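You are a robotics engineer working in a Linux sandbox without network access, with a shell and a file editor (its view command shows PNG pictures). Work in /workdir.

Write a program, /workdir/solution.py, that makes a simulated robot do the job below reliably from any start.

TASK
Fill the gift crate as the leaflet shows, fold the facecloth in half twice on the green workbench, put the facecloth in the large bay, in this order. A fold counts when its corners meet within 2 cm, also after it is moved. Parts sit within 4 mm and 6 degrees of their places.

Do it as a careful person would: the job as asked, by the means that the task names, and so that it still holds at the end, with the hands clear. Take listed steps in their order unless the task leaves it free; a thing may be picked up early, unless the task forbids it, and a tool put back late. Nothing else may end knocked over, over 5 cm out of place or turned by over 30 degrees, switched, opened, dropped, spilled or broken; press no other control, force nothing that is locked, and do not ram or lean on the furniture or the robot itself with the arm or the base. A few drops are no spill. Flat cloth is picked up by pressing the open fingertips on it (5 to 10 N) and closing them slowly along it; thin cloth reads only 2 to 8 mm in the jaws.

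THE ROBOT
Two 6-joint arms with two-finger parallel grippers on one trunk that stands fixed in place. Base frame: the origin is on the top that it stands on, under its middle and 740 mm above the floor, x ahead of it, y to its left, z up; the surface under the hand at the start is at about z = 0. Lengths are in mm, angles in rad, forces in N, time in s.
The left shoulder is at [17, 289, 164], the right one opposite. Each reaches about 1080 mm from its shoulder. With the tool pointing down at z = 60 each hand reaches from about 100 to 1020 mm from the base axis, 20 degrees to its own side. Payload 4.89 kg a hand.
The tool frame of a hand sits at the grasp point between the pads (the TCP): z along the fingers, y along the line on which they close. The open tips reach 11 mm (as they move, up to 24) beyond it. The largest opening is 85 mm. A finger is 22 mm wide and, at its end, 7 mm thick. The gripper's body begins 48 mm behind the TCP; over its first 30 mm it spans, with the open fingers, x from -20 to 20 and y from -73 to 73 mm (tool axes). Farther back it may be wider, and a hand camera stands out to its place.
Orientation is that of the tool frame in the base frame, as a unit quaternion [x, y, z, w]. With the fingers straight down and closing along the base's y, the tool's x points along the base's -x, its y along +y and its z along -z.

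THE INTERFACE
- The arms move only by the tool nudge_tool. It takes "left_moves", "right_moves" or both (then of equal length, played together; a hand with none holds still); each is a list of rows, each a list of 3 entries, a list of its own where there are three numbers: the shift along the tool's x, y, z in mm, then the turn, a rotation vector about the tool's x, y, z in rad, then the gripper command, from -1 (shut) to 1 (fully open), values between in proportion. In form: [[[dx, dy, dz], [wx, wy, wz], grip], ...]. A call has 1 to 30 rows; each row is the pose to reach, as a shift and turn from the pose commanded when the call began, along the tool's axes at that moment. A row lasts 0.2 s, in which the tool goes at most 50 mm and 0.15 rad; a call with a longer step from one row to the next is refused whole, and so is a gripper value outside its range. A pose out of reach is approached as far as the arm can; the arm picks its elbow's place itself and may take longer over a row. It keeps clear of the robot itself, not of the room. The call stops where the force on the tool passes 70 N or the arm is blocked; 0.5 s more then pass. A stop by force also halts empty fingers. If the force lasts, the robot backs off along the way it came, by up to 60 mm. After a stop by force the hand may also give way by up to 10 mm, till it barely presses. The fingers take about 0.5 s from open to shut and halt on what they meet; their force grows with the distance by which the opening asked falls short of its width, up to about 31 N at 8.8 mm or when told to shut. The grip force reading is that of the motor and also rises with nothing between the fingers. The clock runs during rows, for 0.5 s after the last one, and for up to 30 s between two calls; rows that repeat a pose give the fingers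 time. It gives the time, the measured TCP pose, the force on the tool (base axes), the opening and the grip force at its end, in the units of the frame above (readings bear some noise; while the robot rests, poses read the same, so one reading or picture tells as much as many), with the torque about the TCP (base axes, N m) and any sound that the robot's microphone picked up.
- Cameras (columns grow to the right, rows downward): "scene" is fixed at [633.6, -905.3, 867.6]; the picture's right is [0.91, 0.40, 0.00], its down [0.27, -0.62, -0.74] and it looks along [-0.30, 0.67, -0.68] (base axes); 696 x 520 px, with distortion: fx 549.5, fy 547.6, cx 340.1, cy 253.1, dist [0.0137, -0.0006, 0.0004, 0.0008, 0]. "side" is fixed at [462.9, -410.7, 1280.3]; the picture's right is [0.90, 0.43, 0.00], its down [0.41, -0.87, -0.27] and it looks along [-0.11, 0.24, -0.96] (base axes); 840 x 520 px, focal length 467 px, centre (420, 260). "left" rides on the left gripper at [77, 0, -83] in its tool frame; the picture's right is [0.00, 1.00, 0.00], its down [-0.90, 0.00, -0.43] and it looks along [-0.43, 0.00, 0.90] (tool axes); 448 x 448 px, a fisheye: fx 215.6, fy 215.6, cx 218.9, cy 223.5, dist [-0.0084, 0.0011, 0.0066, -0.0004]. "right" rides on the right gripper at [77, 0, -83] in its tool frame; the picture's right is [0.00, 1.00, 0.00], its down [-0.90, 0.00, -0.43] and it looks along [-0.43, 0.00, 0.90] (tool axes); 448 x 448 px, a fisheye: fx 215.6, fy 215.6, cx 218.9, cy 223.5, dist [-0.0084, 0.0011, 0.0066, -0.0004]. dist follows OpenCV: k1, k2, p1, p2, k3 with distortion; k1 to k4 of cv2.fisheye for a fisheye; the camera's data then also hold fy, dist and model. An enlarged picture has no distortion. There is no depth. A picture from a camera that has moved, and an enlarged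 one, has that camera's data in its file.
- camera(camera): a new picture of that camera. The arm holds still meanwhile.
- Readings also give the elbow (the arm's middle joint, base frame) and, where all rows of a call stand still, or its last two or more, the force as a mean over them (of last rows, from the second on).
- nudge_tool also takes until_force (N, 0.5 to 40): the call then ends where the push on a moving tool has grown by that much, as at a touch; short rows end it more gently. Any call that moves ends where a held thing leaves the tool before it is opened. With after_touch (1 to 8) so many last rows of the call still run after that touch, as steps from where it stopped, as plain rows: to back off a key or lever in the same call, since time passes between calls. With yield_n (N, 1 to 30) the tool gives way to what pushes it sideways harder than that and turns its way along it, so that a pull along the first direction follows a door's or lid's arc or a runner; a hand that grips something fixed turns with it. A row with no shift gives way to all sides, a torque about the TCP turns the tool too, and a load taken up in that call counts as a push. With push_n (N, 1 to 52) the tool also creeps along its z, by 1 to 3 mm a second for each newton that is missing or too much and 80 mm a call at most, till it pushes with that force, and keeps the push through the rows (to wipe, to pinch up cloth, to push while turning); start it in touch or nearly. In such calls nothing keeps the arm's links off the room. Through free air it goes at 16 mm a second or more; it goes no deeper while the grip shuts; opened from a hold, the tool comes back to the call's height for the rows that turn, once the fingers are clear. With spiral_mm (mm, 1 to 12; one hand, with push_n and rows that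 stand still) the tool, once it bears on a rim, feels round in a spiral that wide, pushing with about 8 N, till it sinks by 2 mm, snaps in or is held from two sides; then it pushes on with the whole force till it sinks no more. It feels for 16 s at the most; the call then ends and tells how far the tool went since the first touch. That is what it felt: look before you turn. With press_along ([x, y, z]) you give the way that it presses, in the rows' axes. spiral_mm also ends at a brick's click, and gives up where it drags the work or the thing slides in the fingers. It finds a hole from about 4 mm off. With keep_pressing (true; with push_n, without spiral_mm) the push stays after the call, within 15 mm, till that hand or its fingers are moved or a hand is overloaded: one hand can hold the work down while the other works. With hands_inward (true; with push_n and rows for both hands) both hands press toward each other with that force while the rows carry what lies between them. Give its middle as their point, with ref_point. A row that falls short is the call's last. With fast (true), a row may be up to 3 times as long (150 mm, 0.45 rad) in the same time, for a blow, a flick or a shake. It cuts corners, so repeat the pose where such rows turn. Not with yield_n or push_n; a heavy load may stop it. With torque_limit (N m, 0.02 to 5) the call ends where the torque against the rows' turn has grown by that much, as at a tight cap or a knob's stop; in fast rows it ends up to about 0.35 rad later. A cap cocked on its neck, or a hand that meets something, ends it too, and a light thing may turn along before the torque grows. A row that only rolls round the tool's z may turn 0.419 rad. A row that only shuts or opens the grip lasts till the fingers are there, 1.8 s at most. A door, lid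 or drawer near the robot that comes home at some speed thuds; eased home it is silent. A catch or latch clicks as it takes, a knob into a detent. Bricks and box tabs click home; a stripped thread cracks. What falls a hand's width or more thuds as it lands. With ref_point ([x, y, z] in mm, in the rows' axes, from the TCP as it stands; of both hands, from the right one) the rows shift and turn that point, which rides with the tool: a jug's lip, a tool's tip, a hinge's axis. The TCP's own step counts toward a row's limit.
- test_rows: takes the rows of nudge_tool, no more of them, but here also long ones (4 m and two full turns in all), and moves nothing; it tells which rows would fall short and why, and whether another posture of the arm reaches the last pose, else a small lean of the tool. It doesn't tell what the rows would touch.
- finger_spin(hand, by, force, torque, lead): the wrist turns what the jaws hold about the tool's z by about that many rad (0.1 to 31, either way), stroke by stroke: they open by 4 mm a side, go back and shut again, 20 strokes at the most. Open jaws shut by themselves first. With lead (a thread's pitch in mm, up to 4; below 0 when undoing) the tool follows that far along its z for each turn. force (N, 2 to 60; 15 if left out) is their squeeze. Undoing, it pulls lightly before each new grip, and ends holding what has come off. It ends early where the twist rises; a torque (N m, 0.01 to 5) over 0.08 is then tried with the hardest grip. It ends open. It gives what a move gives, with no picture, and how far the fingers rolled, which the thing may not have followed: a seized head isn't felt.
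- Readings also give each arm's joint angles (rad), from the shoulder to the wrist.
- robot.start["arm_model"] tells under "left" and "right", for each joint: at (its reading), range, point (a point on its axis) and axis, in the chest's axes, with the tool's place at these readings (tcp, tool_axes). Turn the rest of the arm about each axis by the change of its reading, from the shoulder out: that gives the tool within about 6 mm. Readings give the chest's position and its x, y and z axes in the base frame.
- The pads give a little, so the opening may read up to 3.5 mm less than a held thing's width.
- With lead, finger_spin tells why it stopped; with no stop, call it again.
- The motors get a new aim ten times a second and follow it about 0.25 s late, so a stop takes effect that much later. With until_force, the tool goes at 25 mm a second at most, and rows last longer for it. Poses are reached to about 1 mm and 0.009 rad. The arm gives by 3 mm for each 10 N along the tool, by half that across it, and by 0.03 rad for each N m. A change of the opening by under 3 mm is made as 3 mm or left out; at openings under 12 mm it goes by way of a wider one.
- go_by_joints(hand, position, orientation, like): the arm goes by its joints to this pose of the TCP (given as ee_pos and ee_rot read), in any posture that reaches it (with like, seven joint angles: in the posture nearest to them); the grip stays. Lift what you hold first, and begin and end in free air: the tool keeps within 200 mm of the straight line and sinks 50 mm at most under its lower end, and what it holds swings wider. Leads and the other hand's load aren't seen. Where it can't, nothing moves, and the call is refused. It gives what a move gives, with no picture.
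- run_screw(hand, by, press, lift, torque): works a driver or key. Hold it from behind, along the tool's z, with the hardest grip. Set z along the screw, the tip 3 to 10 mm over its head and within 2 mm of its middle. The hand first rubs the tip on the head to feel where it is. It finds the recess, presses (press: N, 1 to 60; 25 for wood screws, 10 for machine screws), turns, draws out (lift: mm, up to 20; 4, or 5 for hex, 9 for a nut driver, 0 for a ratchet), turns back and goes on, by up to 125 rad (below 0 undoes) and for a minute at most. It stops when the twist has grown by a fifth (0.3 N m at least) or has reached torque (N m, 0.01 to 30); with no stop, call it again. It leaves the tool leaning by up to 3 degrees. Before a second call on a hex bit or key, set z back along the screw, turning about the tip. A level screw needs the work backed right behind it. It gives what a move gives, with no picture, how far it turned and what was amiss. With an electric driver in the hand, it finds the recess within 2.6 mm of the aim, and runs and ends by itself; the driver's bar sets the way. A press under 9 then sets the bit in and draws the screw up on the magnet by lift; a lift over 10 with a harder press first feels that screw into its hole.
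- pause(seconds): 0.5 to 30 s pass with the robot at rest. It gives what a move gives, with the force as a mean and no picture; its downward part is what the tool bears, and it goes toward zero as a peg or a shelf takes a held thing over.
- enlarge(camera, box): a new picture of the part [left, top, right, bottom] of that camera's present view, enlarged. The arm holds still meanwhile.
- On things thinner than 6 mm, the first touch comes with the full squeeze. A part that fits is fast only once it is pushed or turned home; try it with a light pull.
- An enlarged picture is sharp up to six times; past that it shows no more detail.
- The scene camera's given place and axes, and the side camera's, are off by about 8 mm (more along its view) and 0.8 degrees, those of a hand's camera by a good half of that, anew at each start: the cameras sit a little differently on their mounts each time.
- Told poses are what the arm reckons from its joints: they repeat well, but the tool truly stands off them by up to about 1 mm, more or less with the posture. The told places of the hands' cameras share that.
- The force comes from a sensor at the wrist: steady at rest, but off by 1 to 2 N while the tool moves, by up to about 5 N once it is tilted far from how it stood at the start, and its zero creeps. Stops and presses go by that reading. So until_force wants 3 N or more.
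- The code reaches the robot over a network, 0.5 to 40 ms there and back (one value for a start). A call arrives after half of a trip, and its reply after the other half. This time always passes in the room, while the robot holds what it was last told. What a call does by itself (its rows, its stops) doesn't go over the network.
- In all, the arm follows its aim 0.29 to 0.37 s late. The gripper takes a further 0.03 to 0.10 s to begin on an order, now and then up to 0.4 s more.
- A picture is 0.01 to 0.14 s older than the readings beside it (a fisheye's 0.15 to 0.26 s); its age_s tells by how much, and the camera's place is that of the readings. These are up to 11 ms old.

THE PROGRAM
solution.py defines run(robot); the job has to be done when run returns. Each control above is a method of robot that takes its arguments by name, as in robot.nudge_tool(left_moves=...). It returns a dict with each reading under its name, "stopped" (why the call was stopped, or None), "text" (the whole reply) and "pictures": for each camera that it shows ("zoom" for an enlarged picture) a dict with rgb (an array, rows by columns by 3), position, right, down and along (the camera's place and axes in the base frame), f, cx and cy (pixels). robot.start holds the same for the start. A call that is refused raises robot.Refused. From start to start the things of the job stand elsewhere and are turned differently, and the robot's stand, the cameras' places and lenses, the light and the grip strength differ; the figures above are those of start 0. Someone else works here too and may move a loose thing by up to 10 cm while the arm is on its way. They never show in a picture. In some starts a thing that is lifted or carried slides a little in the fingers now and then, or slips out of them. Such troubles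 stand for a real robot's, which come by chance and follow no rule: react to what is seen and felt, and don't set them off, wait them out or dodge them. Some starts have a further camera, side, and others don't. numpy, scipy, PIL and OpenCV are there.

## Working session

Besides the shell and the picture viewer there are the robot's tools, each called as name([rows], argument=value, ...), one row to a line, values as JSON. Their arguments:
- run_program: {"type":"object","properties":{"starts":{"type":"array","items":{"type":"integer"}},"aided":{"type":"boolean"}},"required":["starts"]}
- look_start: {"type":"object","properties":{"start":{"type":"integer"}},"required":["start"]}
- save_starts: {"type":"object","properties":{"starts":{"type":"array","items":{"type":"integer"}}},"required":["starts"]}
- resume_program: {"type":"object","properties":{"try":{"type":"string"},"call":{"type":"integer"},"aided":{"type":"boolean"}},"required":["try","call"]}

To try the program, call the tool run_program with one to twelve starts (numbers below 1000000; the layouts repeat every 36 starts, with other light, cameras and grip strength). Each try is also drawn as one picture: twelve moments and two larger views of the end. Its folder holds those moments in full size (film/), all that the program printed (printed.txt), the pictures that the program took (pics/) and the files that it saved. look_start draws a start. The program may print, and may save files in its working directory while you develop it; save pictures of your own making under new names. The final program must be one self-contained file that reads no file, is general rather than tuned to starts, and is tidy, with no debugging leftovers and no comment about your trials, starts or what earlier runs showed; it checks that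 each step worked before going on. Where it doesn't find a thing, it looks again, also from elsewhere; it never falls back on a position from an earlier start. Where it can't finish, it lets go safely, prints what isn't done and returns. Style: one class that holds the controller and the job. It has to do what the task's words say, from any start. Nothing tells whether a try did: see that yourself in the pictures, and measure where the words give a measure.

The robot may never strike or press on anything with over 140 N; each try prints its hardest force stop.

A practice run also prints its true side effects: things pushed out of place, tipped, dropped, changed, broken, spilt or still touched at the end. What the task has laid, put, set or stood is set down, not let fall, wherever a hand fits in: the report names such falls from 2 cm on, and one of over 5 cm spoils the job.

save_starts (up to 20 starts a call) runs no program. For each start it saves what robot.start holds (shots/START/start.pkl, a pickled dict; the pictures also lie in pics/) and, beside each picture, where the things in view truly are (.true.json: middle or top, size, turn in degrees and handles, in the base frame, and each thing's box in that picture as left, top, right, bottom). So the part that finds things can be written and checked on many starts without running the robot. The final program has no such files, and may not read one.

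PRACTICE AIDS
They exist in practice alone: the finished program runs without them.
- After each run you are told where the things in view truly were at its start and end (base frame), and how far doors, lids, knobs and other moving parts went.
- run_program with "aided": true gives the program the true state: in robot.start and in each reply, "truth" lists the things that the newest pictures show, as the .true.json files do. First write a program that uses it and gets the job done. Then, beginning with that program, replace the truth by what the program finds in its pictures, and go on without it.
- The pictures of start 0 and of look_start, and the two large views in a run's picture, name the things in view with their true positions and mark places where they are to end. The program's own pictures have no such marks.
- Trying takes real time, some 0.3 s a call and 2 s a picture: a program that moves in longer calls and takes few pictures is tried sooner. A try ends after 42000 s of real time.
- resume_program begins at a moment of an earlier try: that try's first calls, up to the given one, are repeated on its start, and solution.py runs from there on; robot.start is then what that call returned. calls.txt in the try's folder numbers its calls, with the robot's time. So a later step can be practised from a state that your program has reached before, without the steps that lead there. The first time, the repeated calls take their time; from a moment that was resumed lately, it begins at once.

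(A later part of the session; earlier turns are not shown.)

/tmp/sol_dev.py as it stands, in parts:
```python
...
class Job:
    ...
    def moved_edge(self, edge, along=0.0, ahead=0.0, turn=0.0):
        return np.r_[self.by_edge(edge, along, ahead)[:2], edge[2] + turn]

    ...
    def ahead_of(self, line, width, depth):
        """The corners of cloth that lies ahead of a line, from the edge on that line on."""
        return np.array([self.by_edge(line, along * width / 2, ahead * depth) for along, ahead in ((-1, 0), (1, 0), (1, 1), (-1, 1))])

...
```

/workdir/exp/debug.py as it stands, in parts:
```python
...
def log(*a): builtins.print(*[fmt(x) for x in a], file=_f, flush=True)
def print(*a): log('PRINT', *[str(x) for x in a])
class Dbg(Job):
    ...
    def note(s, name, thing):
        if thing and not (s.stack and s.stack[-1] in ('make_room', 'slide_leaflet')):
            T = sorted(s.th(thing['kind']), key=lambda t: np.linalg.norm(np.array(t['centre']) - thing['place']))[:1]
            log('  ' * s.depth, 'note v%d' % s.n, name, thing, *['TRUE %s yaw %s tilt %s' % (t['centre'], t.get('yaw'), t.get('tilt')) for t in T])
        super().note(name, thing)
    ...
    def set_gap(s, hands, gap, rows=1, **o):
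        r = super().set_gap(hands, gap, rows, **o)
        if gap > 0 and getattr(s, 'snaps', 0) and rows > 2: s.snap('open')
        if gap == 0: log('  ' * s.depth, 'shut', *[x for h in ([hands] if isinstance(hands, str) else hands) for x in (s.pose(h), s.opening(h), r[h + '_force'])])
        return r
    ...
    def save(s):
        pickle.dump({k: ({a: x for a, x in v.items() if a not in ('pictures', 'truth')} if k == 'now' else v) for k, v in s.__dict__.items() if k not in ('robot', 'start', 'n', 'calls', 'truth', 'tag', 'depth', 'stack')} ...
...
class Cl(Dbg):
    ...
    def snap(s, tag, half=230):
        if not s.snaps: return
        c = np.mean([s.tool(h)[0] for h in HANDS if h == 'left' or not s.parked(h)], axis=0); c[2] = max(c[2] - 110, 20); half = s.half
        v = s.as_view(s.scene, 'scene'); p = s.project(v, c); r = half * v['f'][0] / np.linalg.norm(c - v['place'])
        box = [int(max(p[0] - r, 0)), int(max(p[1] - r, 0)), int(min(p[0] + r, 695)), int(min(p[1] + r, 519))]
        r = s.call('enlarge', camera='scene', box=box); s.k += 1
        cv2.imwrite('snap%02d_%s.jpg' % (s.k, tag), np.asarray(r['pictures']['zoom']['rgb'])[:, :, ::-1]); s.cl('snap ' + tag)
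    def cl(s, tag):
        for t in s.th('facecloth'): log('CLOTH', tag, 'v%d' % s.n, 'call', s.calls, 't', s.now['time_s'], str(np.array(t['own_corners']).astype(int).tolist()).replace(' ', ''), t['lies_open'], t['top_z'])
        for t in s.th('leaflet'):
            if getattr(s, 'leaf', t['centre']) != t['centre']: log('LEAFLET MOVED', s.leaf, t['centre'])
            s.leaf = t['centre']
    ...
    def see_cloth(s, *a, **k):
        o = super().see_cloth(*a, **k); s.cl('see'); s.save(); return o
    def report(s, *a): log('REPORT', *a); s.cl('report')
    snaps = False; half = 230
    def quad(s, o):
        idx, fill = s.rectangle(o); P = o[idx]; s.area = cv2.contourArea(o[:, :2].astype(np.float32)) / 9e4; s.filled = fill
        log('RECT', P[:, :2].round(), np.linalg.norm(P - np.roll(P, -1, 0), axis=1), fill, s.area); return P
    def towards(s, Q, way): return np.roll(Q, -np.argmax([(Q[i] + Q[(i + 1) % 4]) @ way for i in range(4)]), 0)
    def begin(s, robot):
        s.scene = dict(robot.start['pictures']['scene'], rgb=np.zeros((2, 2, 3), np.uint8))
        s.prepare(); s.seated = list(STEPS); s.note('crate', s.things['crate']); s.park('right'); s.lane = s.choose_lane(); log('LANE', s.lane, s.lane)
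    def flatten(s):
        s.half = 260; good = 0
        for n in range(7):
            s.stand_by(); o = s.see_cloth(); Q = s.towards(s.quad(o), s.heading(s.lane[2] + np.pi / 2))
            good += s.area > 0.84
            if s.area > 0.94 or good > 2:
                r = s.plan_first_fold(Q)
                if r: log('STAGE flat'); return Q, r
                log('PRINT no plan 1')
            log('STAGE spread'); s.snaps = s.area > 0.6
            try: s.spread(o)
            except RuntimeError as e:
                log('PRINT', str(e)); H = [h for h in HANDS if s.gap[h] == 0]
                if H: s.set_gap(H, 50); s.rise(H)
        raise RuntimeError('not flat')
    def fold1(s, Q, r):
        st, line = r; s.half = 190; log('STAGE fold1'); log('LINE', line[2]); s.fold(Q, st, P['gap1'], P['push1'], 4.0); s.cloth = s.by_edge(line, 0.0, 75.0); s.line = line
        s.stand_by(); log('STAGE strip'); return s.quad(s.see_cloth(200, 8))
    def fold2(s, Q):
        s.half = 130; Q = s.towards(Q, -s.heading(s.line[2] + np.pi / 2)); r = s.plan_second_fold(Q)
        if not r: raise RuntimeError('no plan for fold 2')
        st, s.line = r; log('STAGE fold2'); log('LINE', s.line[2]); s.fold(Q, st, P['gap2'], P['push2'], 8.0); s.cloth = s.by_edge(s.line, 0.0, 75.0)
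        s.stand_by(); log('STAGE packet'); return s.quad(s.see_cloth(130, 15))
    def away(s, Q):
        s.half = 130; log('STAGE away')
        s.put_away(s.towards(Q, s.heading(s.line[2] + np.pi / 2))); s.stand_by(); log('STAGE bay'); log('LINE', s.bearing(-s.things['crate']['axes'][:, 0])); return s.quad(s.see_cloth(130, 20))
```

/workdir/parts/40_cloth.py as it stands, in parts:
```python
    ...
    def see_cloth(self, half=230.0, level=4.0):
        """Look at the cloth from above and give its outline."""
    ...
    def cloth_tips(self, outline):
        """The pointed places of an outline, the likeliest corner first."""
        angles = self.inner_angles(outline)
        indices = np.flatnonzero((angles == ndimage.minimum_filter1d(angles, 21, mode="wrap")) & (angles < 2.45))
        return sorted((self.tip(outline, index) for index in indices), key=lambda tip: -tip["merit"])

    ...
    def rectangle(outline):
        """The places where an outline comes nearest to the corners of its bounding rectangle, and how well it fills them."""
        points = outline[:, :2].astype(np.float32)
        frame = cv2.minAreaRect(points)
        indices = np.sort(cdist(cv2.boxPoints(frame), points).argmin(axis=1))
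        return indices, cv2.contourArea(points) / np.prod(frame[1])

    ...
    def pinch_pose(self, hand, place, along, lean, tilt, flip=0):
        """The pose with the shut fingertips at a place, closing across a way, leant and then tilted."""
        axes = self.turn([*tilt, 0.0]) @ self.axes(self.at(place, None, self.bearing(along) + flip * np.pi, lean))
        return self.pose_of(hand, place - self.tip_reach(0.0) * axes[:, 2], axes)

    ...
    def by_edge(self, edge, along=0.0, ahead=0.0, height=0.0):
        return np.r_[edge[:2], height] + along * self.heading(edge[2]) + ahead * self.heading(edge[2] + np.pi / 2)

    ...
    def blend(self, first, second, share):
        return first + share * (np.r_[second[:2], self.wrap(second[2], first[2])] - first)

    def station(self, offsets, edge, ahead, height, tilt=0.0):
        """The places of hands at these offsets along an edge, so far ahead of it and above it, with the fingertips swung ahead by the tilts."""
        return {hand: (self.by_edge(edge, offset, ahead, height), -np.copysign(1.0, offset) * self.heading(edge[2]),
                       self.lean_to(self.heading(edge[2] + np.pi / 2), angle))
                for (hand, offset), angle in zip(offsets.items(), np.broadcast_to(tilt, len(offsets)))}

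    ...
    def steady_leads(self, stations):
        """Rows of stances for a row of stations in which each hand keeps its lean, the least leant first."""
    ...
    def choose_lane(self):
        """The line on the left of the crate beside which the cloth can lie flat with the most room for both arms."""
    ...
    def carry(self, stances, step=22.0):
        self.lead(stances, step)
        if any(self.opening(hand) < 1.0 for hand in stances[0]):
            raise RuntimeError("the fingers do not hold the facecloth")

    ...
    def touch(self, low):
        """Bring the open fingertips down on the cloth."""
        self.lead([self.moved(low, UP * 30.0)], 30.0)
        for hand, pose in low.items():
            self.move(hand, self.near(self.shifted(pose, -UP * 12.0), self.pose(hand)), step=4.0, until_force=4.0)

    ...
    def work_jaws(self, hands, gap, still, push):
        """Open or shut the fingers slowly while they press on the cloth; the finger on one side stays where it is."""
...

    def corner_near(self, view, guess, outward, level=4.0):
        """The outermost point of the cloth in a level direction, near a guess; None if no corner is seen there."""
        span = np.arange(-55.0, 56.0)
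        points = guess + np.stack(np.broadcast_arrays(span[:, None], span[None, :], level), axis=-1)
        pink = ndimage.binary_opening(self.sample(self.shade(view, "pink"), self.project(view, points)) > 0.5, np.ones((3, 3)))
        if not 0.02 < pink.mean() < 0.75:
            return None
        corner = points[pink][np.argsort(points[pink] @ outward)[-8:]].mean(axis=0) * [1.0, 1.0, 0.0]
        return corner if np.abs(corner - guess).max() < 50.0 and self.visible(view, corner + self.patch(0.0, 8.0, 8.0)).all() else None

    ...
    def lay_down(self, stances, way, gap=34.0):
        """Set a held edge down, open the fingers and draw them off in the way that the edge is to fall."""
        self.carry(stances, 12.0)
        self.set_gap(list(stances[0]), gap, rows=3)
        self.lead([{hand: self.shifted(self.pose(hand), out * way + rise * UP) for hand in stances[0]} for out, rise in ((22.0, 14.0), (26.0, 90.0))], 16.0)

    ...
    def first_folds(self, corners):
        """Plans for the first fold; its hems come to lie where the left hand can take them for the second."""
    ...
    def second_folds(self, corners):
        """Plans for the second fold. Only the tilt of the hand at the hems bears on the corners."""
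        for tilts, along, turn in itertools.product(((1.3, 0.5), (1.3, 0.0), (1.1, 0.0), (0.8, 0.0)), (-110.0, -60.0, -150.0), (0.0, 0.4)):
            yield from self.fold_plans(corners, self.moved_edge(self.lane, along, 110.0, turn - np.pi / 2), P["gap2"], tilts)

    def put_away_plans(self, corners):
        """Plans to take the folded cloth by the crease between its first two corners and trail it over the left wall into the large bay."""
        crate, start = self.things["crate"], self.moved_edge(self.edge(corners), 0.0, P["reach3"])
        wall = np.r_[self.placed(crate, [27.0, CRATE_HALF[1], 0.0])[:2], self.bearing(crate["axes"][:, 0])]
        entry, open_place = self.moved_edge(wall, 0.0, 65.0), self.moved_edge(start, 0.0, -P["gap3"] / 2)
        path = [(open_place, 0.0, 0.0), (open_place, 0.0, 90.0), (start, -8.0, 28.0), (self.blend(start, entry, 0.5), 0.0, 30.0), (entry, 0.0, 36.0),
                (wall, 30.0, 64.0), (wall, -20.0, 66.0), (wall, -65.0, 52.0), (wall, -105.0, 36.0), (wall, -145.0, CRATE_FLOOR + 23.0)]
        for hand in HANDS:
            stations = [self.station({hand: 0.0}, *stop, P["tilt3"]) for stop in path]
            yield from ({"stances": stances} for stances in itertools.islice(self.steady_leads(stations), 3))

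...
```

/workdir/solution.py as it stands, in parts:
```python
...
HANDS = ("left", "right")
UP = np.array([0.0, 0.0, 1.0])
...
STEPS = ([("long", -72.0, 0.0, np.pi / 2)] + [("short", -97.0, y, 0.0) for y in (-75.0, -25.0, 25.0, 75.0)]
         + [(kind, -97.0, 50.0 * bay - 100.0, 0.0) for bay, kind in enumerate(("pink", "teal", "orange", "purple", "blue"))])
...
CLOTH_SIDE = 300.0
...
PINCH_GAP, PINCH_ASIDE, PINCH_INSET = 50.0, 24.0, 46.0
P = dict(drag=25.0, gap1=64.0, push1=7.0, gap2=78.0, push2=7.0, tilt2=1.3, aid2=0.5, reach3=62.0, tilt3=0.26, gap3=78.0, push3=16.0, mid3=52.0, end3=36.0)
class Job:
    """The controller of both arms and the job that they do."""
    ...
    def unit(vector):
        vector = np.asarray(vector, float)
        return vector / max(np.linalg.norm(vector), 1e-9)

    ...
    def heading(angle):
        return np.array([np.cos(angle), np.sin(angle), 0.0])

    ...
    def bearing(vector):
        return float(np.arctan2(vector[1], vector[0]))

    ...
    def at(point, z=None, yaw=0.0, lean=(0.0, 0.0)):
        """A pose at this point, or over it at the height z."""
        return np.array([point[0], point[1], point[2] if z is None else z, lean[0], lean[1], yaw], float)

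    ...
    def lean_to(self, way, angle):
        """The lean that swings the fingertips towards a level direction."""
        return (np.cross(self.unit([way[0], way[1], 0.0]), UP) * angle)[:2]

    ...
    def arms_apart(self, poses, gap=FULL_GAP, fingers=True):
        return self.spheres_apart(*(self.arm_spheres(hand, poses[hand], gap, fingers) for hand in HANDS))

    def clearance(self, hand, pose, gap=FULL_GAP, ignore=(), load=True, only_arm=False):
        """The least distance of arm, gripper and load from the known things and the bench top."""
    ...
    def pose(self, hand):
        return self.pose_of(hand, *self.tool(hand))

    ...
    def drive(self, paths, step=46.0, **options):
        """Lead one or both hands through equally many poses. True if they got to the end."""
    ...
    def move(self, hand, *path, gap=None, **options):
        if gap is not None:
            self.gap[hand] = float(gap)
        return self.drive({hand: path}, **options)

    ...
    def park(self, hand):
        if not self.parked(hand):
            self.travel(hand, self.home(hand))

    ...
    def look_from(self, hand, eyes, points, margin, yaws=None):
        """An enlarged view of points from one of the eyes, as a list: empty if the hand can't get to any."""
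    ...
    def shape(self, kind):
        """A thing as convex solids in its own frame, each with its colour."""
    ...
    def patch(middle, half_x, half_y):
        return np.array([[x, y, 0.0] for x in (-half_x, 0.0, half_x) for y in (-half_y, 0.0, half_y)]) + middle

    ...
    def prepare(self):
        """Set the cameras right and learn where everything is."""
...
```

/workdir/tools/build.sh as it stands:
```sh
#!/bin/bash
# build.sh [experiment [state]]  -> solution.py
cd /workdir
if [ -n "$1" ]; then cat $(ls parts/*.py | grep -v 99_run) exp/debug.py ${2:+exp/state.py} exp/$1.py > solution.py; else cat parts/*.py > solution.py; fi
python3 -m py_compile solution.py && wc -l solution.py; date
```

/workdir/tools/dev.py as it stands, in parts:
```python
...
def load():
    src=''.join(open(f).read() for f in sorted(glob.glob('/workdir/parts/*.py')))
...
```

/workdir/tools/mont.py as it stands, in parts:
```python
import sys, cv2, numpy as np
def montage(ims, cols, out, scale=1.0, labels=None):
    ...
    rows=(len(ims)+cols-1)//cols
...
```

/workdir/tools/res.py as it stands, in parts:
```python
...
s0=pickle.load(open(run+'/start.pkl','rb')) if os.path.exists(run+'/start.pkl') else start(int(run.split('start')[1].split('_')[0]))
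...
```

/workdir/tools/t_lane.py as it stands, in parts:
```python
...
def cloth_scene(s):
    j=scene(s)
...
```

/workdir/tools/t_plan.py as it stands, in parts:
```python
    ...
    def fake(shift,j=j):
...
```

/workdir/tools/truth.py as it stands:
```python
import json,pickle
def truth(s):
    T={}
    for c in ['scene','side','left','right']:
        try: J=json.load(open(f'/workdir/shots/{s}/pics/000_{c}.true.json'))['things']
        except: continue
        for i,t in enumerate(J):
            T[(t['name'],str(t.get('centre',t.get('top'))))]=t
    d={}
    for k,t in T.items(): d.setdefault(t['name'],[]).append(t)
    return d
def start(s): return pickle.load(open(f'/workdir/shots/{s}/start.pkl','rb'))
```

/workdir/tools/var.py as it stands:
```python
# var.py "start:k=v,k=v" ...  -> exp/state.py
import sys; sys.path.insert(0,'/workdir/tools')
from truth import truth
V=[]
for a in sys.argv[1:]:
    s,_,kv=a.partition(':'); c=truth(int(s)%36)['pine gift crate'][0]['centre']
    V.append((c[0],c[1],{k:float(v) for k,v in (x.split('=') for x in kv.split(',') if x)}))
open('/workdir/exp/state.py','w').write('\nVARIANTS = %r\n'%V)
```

```bash
cd /workdir; python3 - <<'EOF'
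p='parts/40_cloth.py'; s=open(p).read()
s=s.replace('''    def corner_near(self''','''    def tug_plans(self, outline, outward):
        """Plans for the left hand to take a tip of the cloth, the farthest out in a direction first, and to draw it across the lane."""
        for tip in sorted(self.cloth_tips(outline), key=lambda tip: -tip["point"] @ outward):
            inward = self.unit(tip["sides"][1] + tip["sides"][-1])
            start = np.r_[tip["point"][:2], self.bearing(inward) - np.pi / 2]
            for beyond in (140.0, 70.0):
                end = np.r_[(self.by_edge(self.lane, 0.0, CLOTH_SIDE / 2) + beyond * inward)[:2], start[2]]
                path = [(start, 14.0, 0.0), (start, 14.0, 90.0), (start, 60.0, 110.0), (self.blend(start, end, 0.6), 0.0, 170.0), (end, 0.0, 25.0)]
                for stances in itertools.islice(self.steady_leads([self.station({"left": 0.0}, *stop) for stop in path]), 1):
                    yield {"stances": stances, "inward": inward}

    def tug(self, outline, outward):
        """Peel the top layer up at a tip and draw it over the rest, which opens a fold and brings the cloth into the lane."""
        plan = self.begin_lead(self.tug_plans(outline, outward), PINCH_GAP)
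        self.touch(plan["stances"][0])
        self.work_jaws(["left"], 0.0, plan["inward"], 6.0)
        self.carry(plan["stances"][2:4], 18.0)
        self.lay_down(plan["stances"][4:], plan["inward"])
        self.cloth = self.by_edge(self.lane, 0.0, CLOTH_SIDE / 2)

    def let_cloth_go(self):
        """Set the cloth down on the bare bench, wherever the hands have got to with it, and take them off it."""
        poses = {hand: self.pose(hand) for hand in HANDS if self.gap[hand] == 0.0}
        if poses:
            way = self.by_edge(self.lane, 0.0, CLOTH_SIDE / 2) - np.mean(list(poses.values()), axis=0)[:3]
            for share in (0.0, 0.3, 0.6, 1.0):
                low = {hand: self.at(pose[:3] + share * way, 55.0, pose[5]) for hand, pose in poses.items()}
                if all(self.clearance(hand, pose) > 10.0 for hand, pose in low.items()):
                    break
            self.drive({hand: [self.at(low[hand], max(pose[2], 120.0), pose[5], pose[3:5]), low[hand]] for hand, pose in poses.items()}, step=22.0)
            self.set_gap(list(poses), PINCH_GAP, rows=2)
        for hand in HANDS:
            if self.pose(hand)[2] < 130.0:
                self.move(hand, self.at(self.pose(hand), 150.0, self.pose(hand)[5]), step=25.0)

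    def corner_near(self''')
s=s.replace('''    def put_away_plans(self''','''    def folds_shown(self, outline):
        """How many neat folds an outline shows, 0 for cloth that lies flat; None for any other shape."""
        corners, fill = self.rectangle(outline)
        sides = np.sort(np.linalg.norm(corners - np.roll(corners, 1, axis=0), axis=1))
        if sides[0] > 277.0 and fill > 0.93:
            return 0
        if sides[0] > 120.0 and sides[1] < 156.0 and sides[1] - sides[0] < 17.0 and sides[2] > 280.0 and fill > 0.91:
            return 1
        if sides[0] > 118.0 and sides[3] < 175.0 and fill > 0.85:
            return 2
        return None

    def facing(self, outline, way):
        """The corners of the cloth, beginning with those of the edge that faces a way."""
        corners = self.rectangle(outline)[0]
        return np.roll(corners, -np.argmax((corners + np.roll(corners, -1, axis=0)) @ way), axis=0)

    def fold_cloth(self):
        """Spread the cloth and fold it twice; a fold that does not come out neat is opened again. Gives the line of the last fold's ends."""
        lines, failures, doubled = [], 0, 0
        for attempt in range(40):
            self.stand_by()
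            outline = self.see_cloth(level=(4.0, 8.0, 15.0)[len(lines)])
            shown = self.folds_shown(outline) if failures < 2 else None
            open_side = -sum(self.heading(line[2] + np.pi / 2) for line in lines)
            try:
                if shown == len(lines) == 2:
                    return lines[1]
                if shown == len(lines) == 1:
                    corners = self.facing(outline, open_side)
                    lines.append(self.fold(corners, self.second_folds(corners), P["gap2"], 8.0))
                elif shown == 0:
                    corners = self.facing(outline, self.heading(self.lane[2] + np.pi / 2))
                    lines = [self.fold(corners, self.first_folds(corners), P["gap1"], 4.0)]
                elif lines or doubled > 2 or failures > 2:
                    outward, lines, doubled = open_side if lines else self.heading(2.4 * attempt), [], 0
                    self.tug(outline, outward)
                else:
                    doubled = doubled + 1 if cv2.contourArea(outline[:, :2].astype(np.float32)) < 0.6 * CLOTH_SIDE**2 else 0
                    self.spread(outline)
                failures = 0
            except RuntimeError:
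                failures += 1
                self.let_cloth_go()
        raise RuntimeError("the facecloth could not be folded neatly")

    def put_away_plans(self''')
s=s.replace('''        """The places where an outline comes nearest to the corners of its bounding rectangle, and how well it fills them."""''','''        """The places where an outline comes nearest to the corners of its bounding rectangle, and how well it fills that."""''')
s=s.replace("return indices, cv2.contourArea(points)","return outline[indices], cv2.contourArea(points)")
open(p,'w').write(s)

p='exp/debug.py'; s=open(p).read()
i=s.index('    def quad(s, o):')
s=s[:i]+'''    def quad(s, o):
        Q, fill = s.rectangle(o); s.area = cv2.contourArea(o[:, :2].astype(np.float32)) / 9e4; s.filled = fill
        log('RECT', Q[:, :2].round(), np.linalg.norm(Q - np.roll(Q, -1, 0), axis=1), fill, s.area); return Q
    def begin(s, robot):
        s.scene = dict(robot.start['pictures']['scene'], rgb=np.zeros((2, 2, 3), np.uint8))
        s.prepare(); s.seated = list(STEPS); s.note('crate', s.things['crate']); s.park('right'); s.lane = s.choose_lane(); log('LANE', s.lane, s.lane)
    def spread(s, o): log('STAGE spread'); s.snaps = False; super().spread(o)
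    def tug(s, o, w): log('STAGE tug'); s.snaps = True; s.half = 260; super().tug(o, w); s.snaps = False
    def fold(s, Q, plans, gap, level):
        log('STAGE fold%d' % (level / 4)); s.snaps = level > 4 and s.film; s.half = 130 if level > 4 else 190
        s.line = super().fold(Q, plans, gap, level); log('STAGE', 'packet' if level > 4 else 'strip'); s.snaps = False; return s.line
    def put_away(s, Q):
        s.half = 130; log('STAGE away'); s.snaps = s.film; super().put_away(Q); log('STAGE bay'); log('LINE', s.bearing(-s.things['crate']['axes'][:, 0])); s.snaps = False
    def begin_lead(s, plans, gap):
        r = super().begin_lead(plans, gap)
        if 'line' in r: log('LINE', r['line'][2]); log('TILTS', r['tilts'], 'lean', *[np.linalg.norm(q[3:5]) for q in r['stances'][0].values()])
        return r
    def in_reach(s, st):
        r = super().in_reach(st)
        if not r: log('PRINT out of reach')
        return r
    def let_cloth_go(s):
        import sys; log('PRINT', str(sys.exc_info()[1])); super().let_cloth_go()
    def stand_by(s):
        if s.now['time_s'] > s.until: raise TimeoutError('time')
        super().stand_by()
    until = 1e9; film = False
    def side_views(s, c, hem, tail, tag):
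        for a, h, r in ((0.0, 110, 150), (0.5, 110, 150), (-0.5, 110, 150), (1.3, 130, 130), (0.8, 200, 20)):
            eyes = [c + (np.cos(a + b) * hem + np.sin(a + b) * tail) * r + UP * (h + u) for u in (0, 40) for b in (0, .15, -.15)]
            v = s.look_from('left', eyes, s.patch(c + UP * 12, 35, 35), 10.0)
            if v: log('SIDE', tag, s.n, v[0]['place'] - c)
'''
s=s.replace("o = super().see_cloth(*a, **k); s.cl('see'); s.save(); return o","o = super().see_cloth(*a, **k); s.cl('see'); s.quad(o); s.save(); return o")
open(p,'w').write(s)
EOF
cat > exp/c11.py <<'EOF'

def landings(L):
    T = 1.3; end = (L + 2, 26, .8)
    return dict(
        a=[(-15, L + 45, T), (-10, L + 12, T), (.42 * L, .8 * L, T), (.8 * L, 66, T), end],
        b=[(-75, L + 45, T), (-70, L + 12, T), (-10, .85 * L, T), (.45 * L, .68 * L, T), (.85 * L, 66, T), end],
        c=[(-75, L + 45, T), (-70, L + 12, T), (-70 + .42 * L, .8 * L, T), (-70 + .8 * L, 66, T), (.8 * L, 66, T), end],
        d=[(-65, L + 45, T), (-60, L + 12, T), (-60 + .42 * L, .8 * L, T), (-60 + .8 * L, 66, T), (L - 58, 26, .8), end],
        e=[(20, L + 45, T), (22, L + 12, T), (.42 * L, .72 * L, T), (.7 * L, 66, T), end],
        f=[(-45, L + 45, T), (-30, L + 12, T), (.35 * L, .8 * L, T), (.8 * L, 66, T), end],
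        g=[(-15, L + 45, 1.6), (-10, L + 12, 1.6), (.42 * L, .8 * L, 1.55), (.8 * L, 66, T), end],
        h=[(-15, L + 45, .5), (-10, L + 12, .5), (.42 * L, .8 * L, .9), (.8 * L, 66, T), end])
class Re(Cl):
    def land(s, plan, level):
        L = 155 - P['gap%d' % (level / 4)] / 2; st = plan['stances']; s0 = s.station(plan['offsets'], plan['crease'], 0, 0); how = {}
        for h in HANDS:
            how[h] = min(itertools.product((0.0, 0.15, -0.15, 0.3, -0.3, 0.45, -0.45, 0.6, -0.6), (0, 1)), key=lambda o: np.abs(s.pinch_pose(h, s0[h][0], s0[h][1], s.lean_to(s0[h][1], o[0]), s0[h][2], o[1]) - st[0][h]).max())
        def stance(a, z, most):
            t = np.minimum(plan['tilts'], most)
            if most > 1.31 and t[0] > 1.2: t[0] = most
            pl = s.station(plan['offsets'], plan['line'], a, z, -t)
            return {h: s.pinch_pose(h, pl[h][0], pl[h][1], s.lean_to(pl[h][1], how[h][0]), pl[h][2], how[h][1]) for h in HANDS}
        k = int(P.get('first', 0)); names = 'bdfa' if level < 5 else ('abcdefgh' * 2)[k:k + 8] + 'b'; first = True; snaps = s.snaps; s.snaps = False
        for n in names:
            path = [stance(*x) for x in landings(L)[n]]
            if not first: path = [stance(.8 * L, 66, 1.3), stance(.45 * L, L + 45, 1.3)] + path
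            if min(s.clearance(h, q, 42.0) for x in path for h, q in x.items()) < -1 or min(s.arms_apart(x, 50.) for x in path) < 15 or not Job.in_reach(s, path): log('SKIP', n); continue
            m = 1 if first else 3; first = False
            s.carry(path[:m], 24.0); s.carry(path[m:], 40.0 if n == 'f' else 14.0); s.snaps = True; s.snap('lay' + n); s.snaps = False
        s.snaps = snaps
def run(robot):
    s = Re(robot); s.until = 430
    try:
        s.begin(robot); key = tuple(s.things['crate']['place'][:2]); P.update(min(VARIANTS, key=lambda v: np.hypot(v[0] - key[0], v[1] - key[1]))[2]); log('PARAM', str(min(VARIANTS, key=lambda v: np.hypot(v[0] - key[0], v[1] - key[1]))[2]))
        s.folds_shown = lambda o, f=s.folds_shown: (setattr(s, 'until', s.until + 100) or 1) if f(o) == 1 else f(o)
        s.save = lambda: None
        line = s.fold_cloth(); del s.folds_shown, s.save; s.until = 1e9; o = s.see_cloth(130, 15); Q = s.facing(o, s.heading(line[2] + np.pi / 2)); tail = -s.heading(line[2] + np.pi / 2)
        s.side_views(Q[2], -s.heading(line[2]), tail, 'bench')
        s.put_away(Q); o = s.see_cloth(130, 20); A = s.things['crate']['axes']; s.side_views(s.facing(o, -A[:, 1])[2], A[:, 0], A[:, 1], 'bay')
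    except Exception: log(traceback.format_exc())
    log('END', s.calls, s.now['time_s'])
EOF
python3 - <<'EOF'
import re
p='/workdir/exp/c11.py'; s=open(p).read()
s=s.replace("""        s.folds_shown = lambda o, f=s.folds_shown: (setattr(s, 'until', s.until + 100) or 1) if f(o) == 1 else f(o)
        s.save = lambda: None
        line = s.fold_cloth(); del s.folds_shown, s.save; s.until""","""        line = s.fold_cloth(); s.until""")
s=s.replace("""        s.snaps = snaps
""","""        s.snaps = snaps; s.until = max(s.until, s.now['time_s'] + 15)
""")
open(p,'w').write(s)
EOF
python3 tools/var.py 0:first=0,gap2=78 4:first=1,gap2=64 8:first=2,gap2=78 9:first=3,gap2=64 10:first=4,gap2=78 11:first=5,gap2=64 12:first=6,gap2=64 14:first=7,gap2=78 15:first=0,gap2=64 17:first=2,gap2=64 22:first=4,gap2=78 29:first=1,gap2=78; tools/build.sh c11 state; python3 -m pyflakes solution.py 2>/dev/null | head; python3 tools/res.py 040_start12 121 >/dev/null; cp exp/state.py /tmp/state_res.py; python3 tools/var.py 0:first=0,gap2=78 4:first=1,gap2=64 8:first=2,gap2=78 9:first=3,gap2=64 10:first=4,gap2=78 11:first=5,gap2=64 12:first=6,gap2=64 14:first=7,gap2=78 15:first=0,gap2=64 17:first=2,gap2=64 22:first=4,gap2=78 29:first=1,gap2=78; cat > tools/fake.py <<'EOF'
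# a kinematic stand-in robot for catching python errors in the cloth code: fake.py start
from t_lane import *
import importlib, traceback
from scipy.spatial.transform import Rotation as R
class Fake:
    class Refused(Exception): pass
    def __init__(f, j): f.j = j; f.st = {k: v for k, v in j.now.items() if k not in ('pictures', 'truth')}
    def test_rows(f, **k): return {'text': 'every row is in reach'}
    def nudge_tool(f, **k):
        for h in ('left', 'right'):
            if h + '_moves' in k:
                rows = k[h + '_moves']; assert 1 <= len(rows) <= 30
                last = np.zeros(3); lr = R.identity()
                for r in rows:
                    assert np.linalg.norm(np.array(r[0]) - last) <= 50.01, 'step'; assert (lr.inv() * R.from_rotvec(r[1])).magnitude() <= .1501, 'turn'; last = np.array(r[0]); lr = R.from_rotvec(r[1])
                A = R.from_quat(f.st[h + '_ee_rot']); r = rows[-1]
                f.st[h + '_ee_pos'] = list(np.array(f.st[h + '_ee_pos']) + A.apply(r[0])); f.st[h + '_ee_rot'] = list((A * R.from_rotvec(r[1])).as_quat()); f.st[h + '_finger_gap'] = max(6., (r[2] + 1) * 42.5)
                f.st['time_s'] += .1 * len(rows)
        return dict(f.st, stopped=None, text='')
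EOF
sed -n 1,12p tools/t_plan.py
```

```text
2146 solution.py
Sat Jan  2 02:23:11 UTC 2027
from dev import *
import time
def scene(s):
    j=job(s); T=truth(s)
    for k in (s%36,s%36+36):
        if k<40:
            for n,l in truth(k).items(): 
                if len(l)>len(T.get(n,[])): T[n]=l
    for n,l in T.items():
        for i,t in enumerate(l):
            if n.split()[0] in ('facecloth','green','large','board'): continue
            th=tthing(j,t)
```

```bash
cd /workdir; cat >> tools/fake.py <<'EOF'
def outl(Q):
    return np.concatenate([np.linspace(a, b, int(np.linalg.norm(b - a) / 2), endpoint=False) for a, b in zip(Q, np.roll(Q, -1, 0))])
if __name__ == '__main__':
    s = int(sys.argv[1]); j0 = cloth_scene(s); cls = getattr(S, 'Re', S.Job); j = cls.__new__(cls); j.__dict__.update(j0.__dict__); j.robot = Fake(j0); j.now = dict(j.robot.st)
    S._f = sys.stdout if len(sys.argv) > 2 else open('/dev/null', 'w'); j.calls = 0; j.n = 0; j.depth = 0; j.stack = []; j.truth = []; j.snap = lambda *a: None
    j.lane = pickle.load(open('/tmp/lane%d.pkl' % s, 'rb')); j.see_ends = lambda *a: np.zeros(3); seq = []
    heap = outl(j.ahead_of(j.moved_edge(j.lane, 0, 60, .3), 170, 150))
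    def see(*a, **k):
        seq.append(1); n = len(seq)
        if n < 5: return heap
        if n == 5: return outl(j.ahead_of(j.lane, 296, 296))
        return outl(j.ahead_of(j.line, *((296, 142) if n == 6 else (146, 146))))
    j.see_cloth = see
    if cls is S.Job:
        f = j.fold
        def fold(*a): j.line = f(*a); return j.line
        j.fold = fold
    t0 = time.time(); line = j.fold_cloth(); print('folded', len(seq), time.time() - t0)
    j.put_away(j.facing(see(), j.heading(line[2] + np.pi / 2))); print('away', j.now['time_s'])
    j.gap['left'] = 0.0
    j.let_cloth_go(); print(j.pose('left'))
EOF
sed -i 's/^import importlib, traceback/import importlib, traceback, pickle/' tools/fake.py; cd tools; python3 fake.py 12 v 2>&1 | grep -v "lead\|jaws\|shut" | cut -c1-150 | tail -40
```

```text
folded 7 12.608947515487671
away 142.29999999999993
[521.   -72.17 150.     0.     0.    -3.14]
```

```bash
cd /workdir/tools; sed -n 1,12p dev.py; sed -i "s|^if __name__ == '__main__':|if __name__ == '__main__':\n    if len(sys.argv) > 2:\n        spec = importlib.util.spec_from_file_location('solution', '/workdir/solution.py'); S = importlib.util.module_from_spec(spec); spec.loader.exec_module(S)|" fake.py; sed -i 's/^import importlib, /import importlib.util, /' fake.py; python3 fake.py 12 v 2>&1 | grep -v "lead\|jaws\|shut" | cut -c1-150 | tail -40
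```

```text
import sys,pickle,glob,types,numpy as np,cv2
sys.path.insert(0,'/workdir/tools')
from truth import *
from mont import montage
np.set_printoptions(precision=2,suppress=True,linewidth=170)
def load():
    src=''.join(open(f).read() for f in sorted(glob.glob('/workdir/parts/*.py')))
    m=types.ModuleType('sol'); open('/tmp/sol_dev.py','w').write(src); exec(compile(src,'/tmp/sol_dev.py','exec'),m.__dict__); return m
S=load()
class Fake:
    def __init__(s,n): s.start=start(n)
def job(n=0): return S.Job(Fake(n))
STAGE spread
STAGE spread
STAGE spread
STAGE tug
STAGE fold1
LINE 1.77
TILTS [0.6, 0.6] lean 0.45 0.0
STAGE strip
STAGE fold2
LINE -1.77
TILTS [1.3, 0.5] lean 0.3 0.3
SKIP g
STAGE packet
folded 7 13.404619693756104
STAGE away
STAGE bay
LINE -3.14
away 208.99999999999977
PRINT None
[521.   -72.17 150.     0.     0.    -3.14]
```

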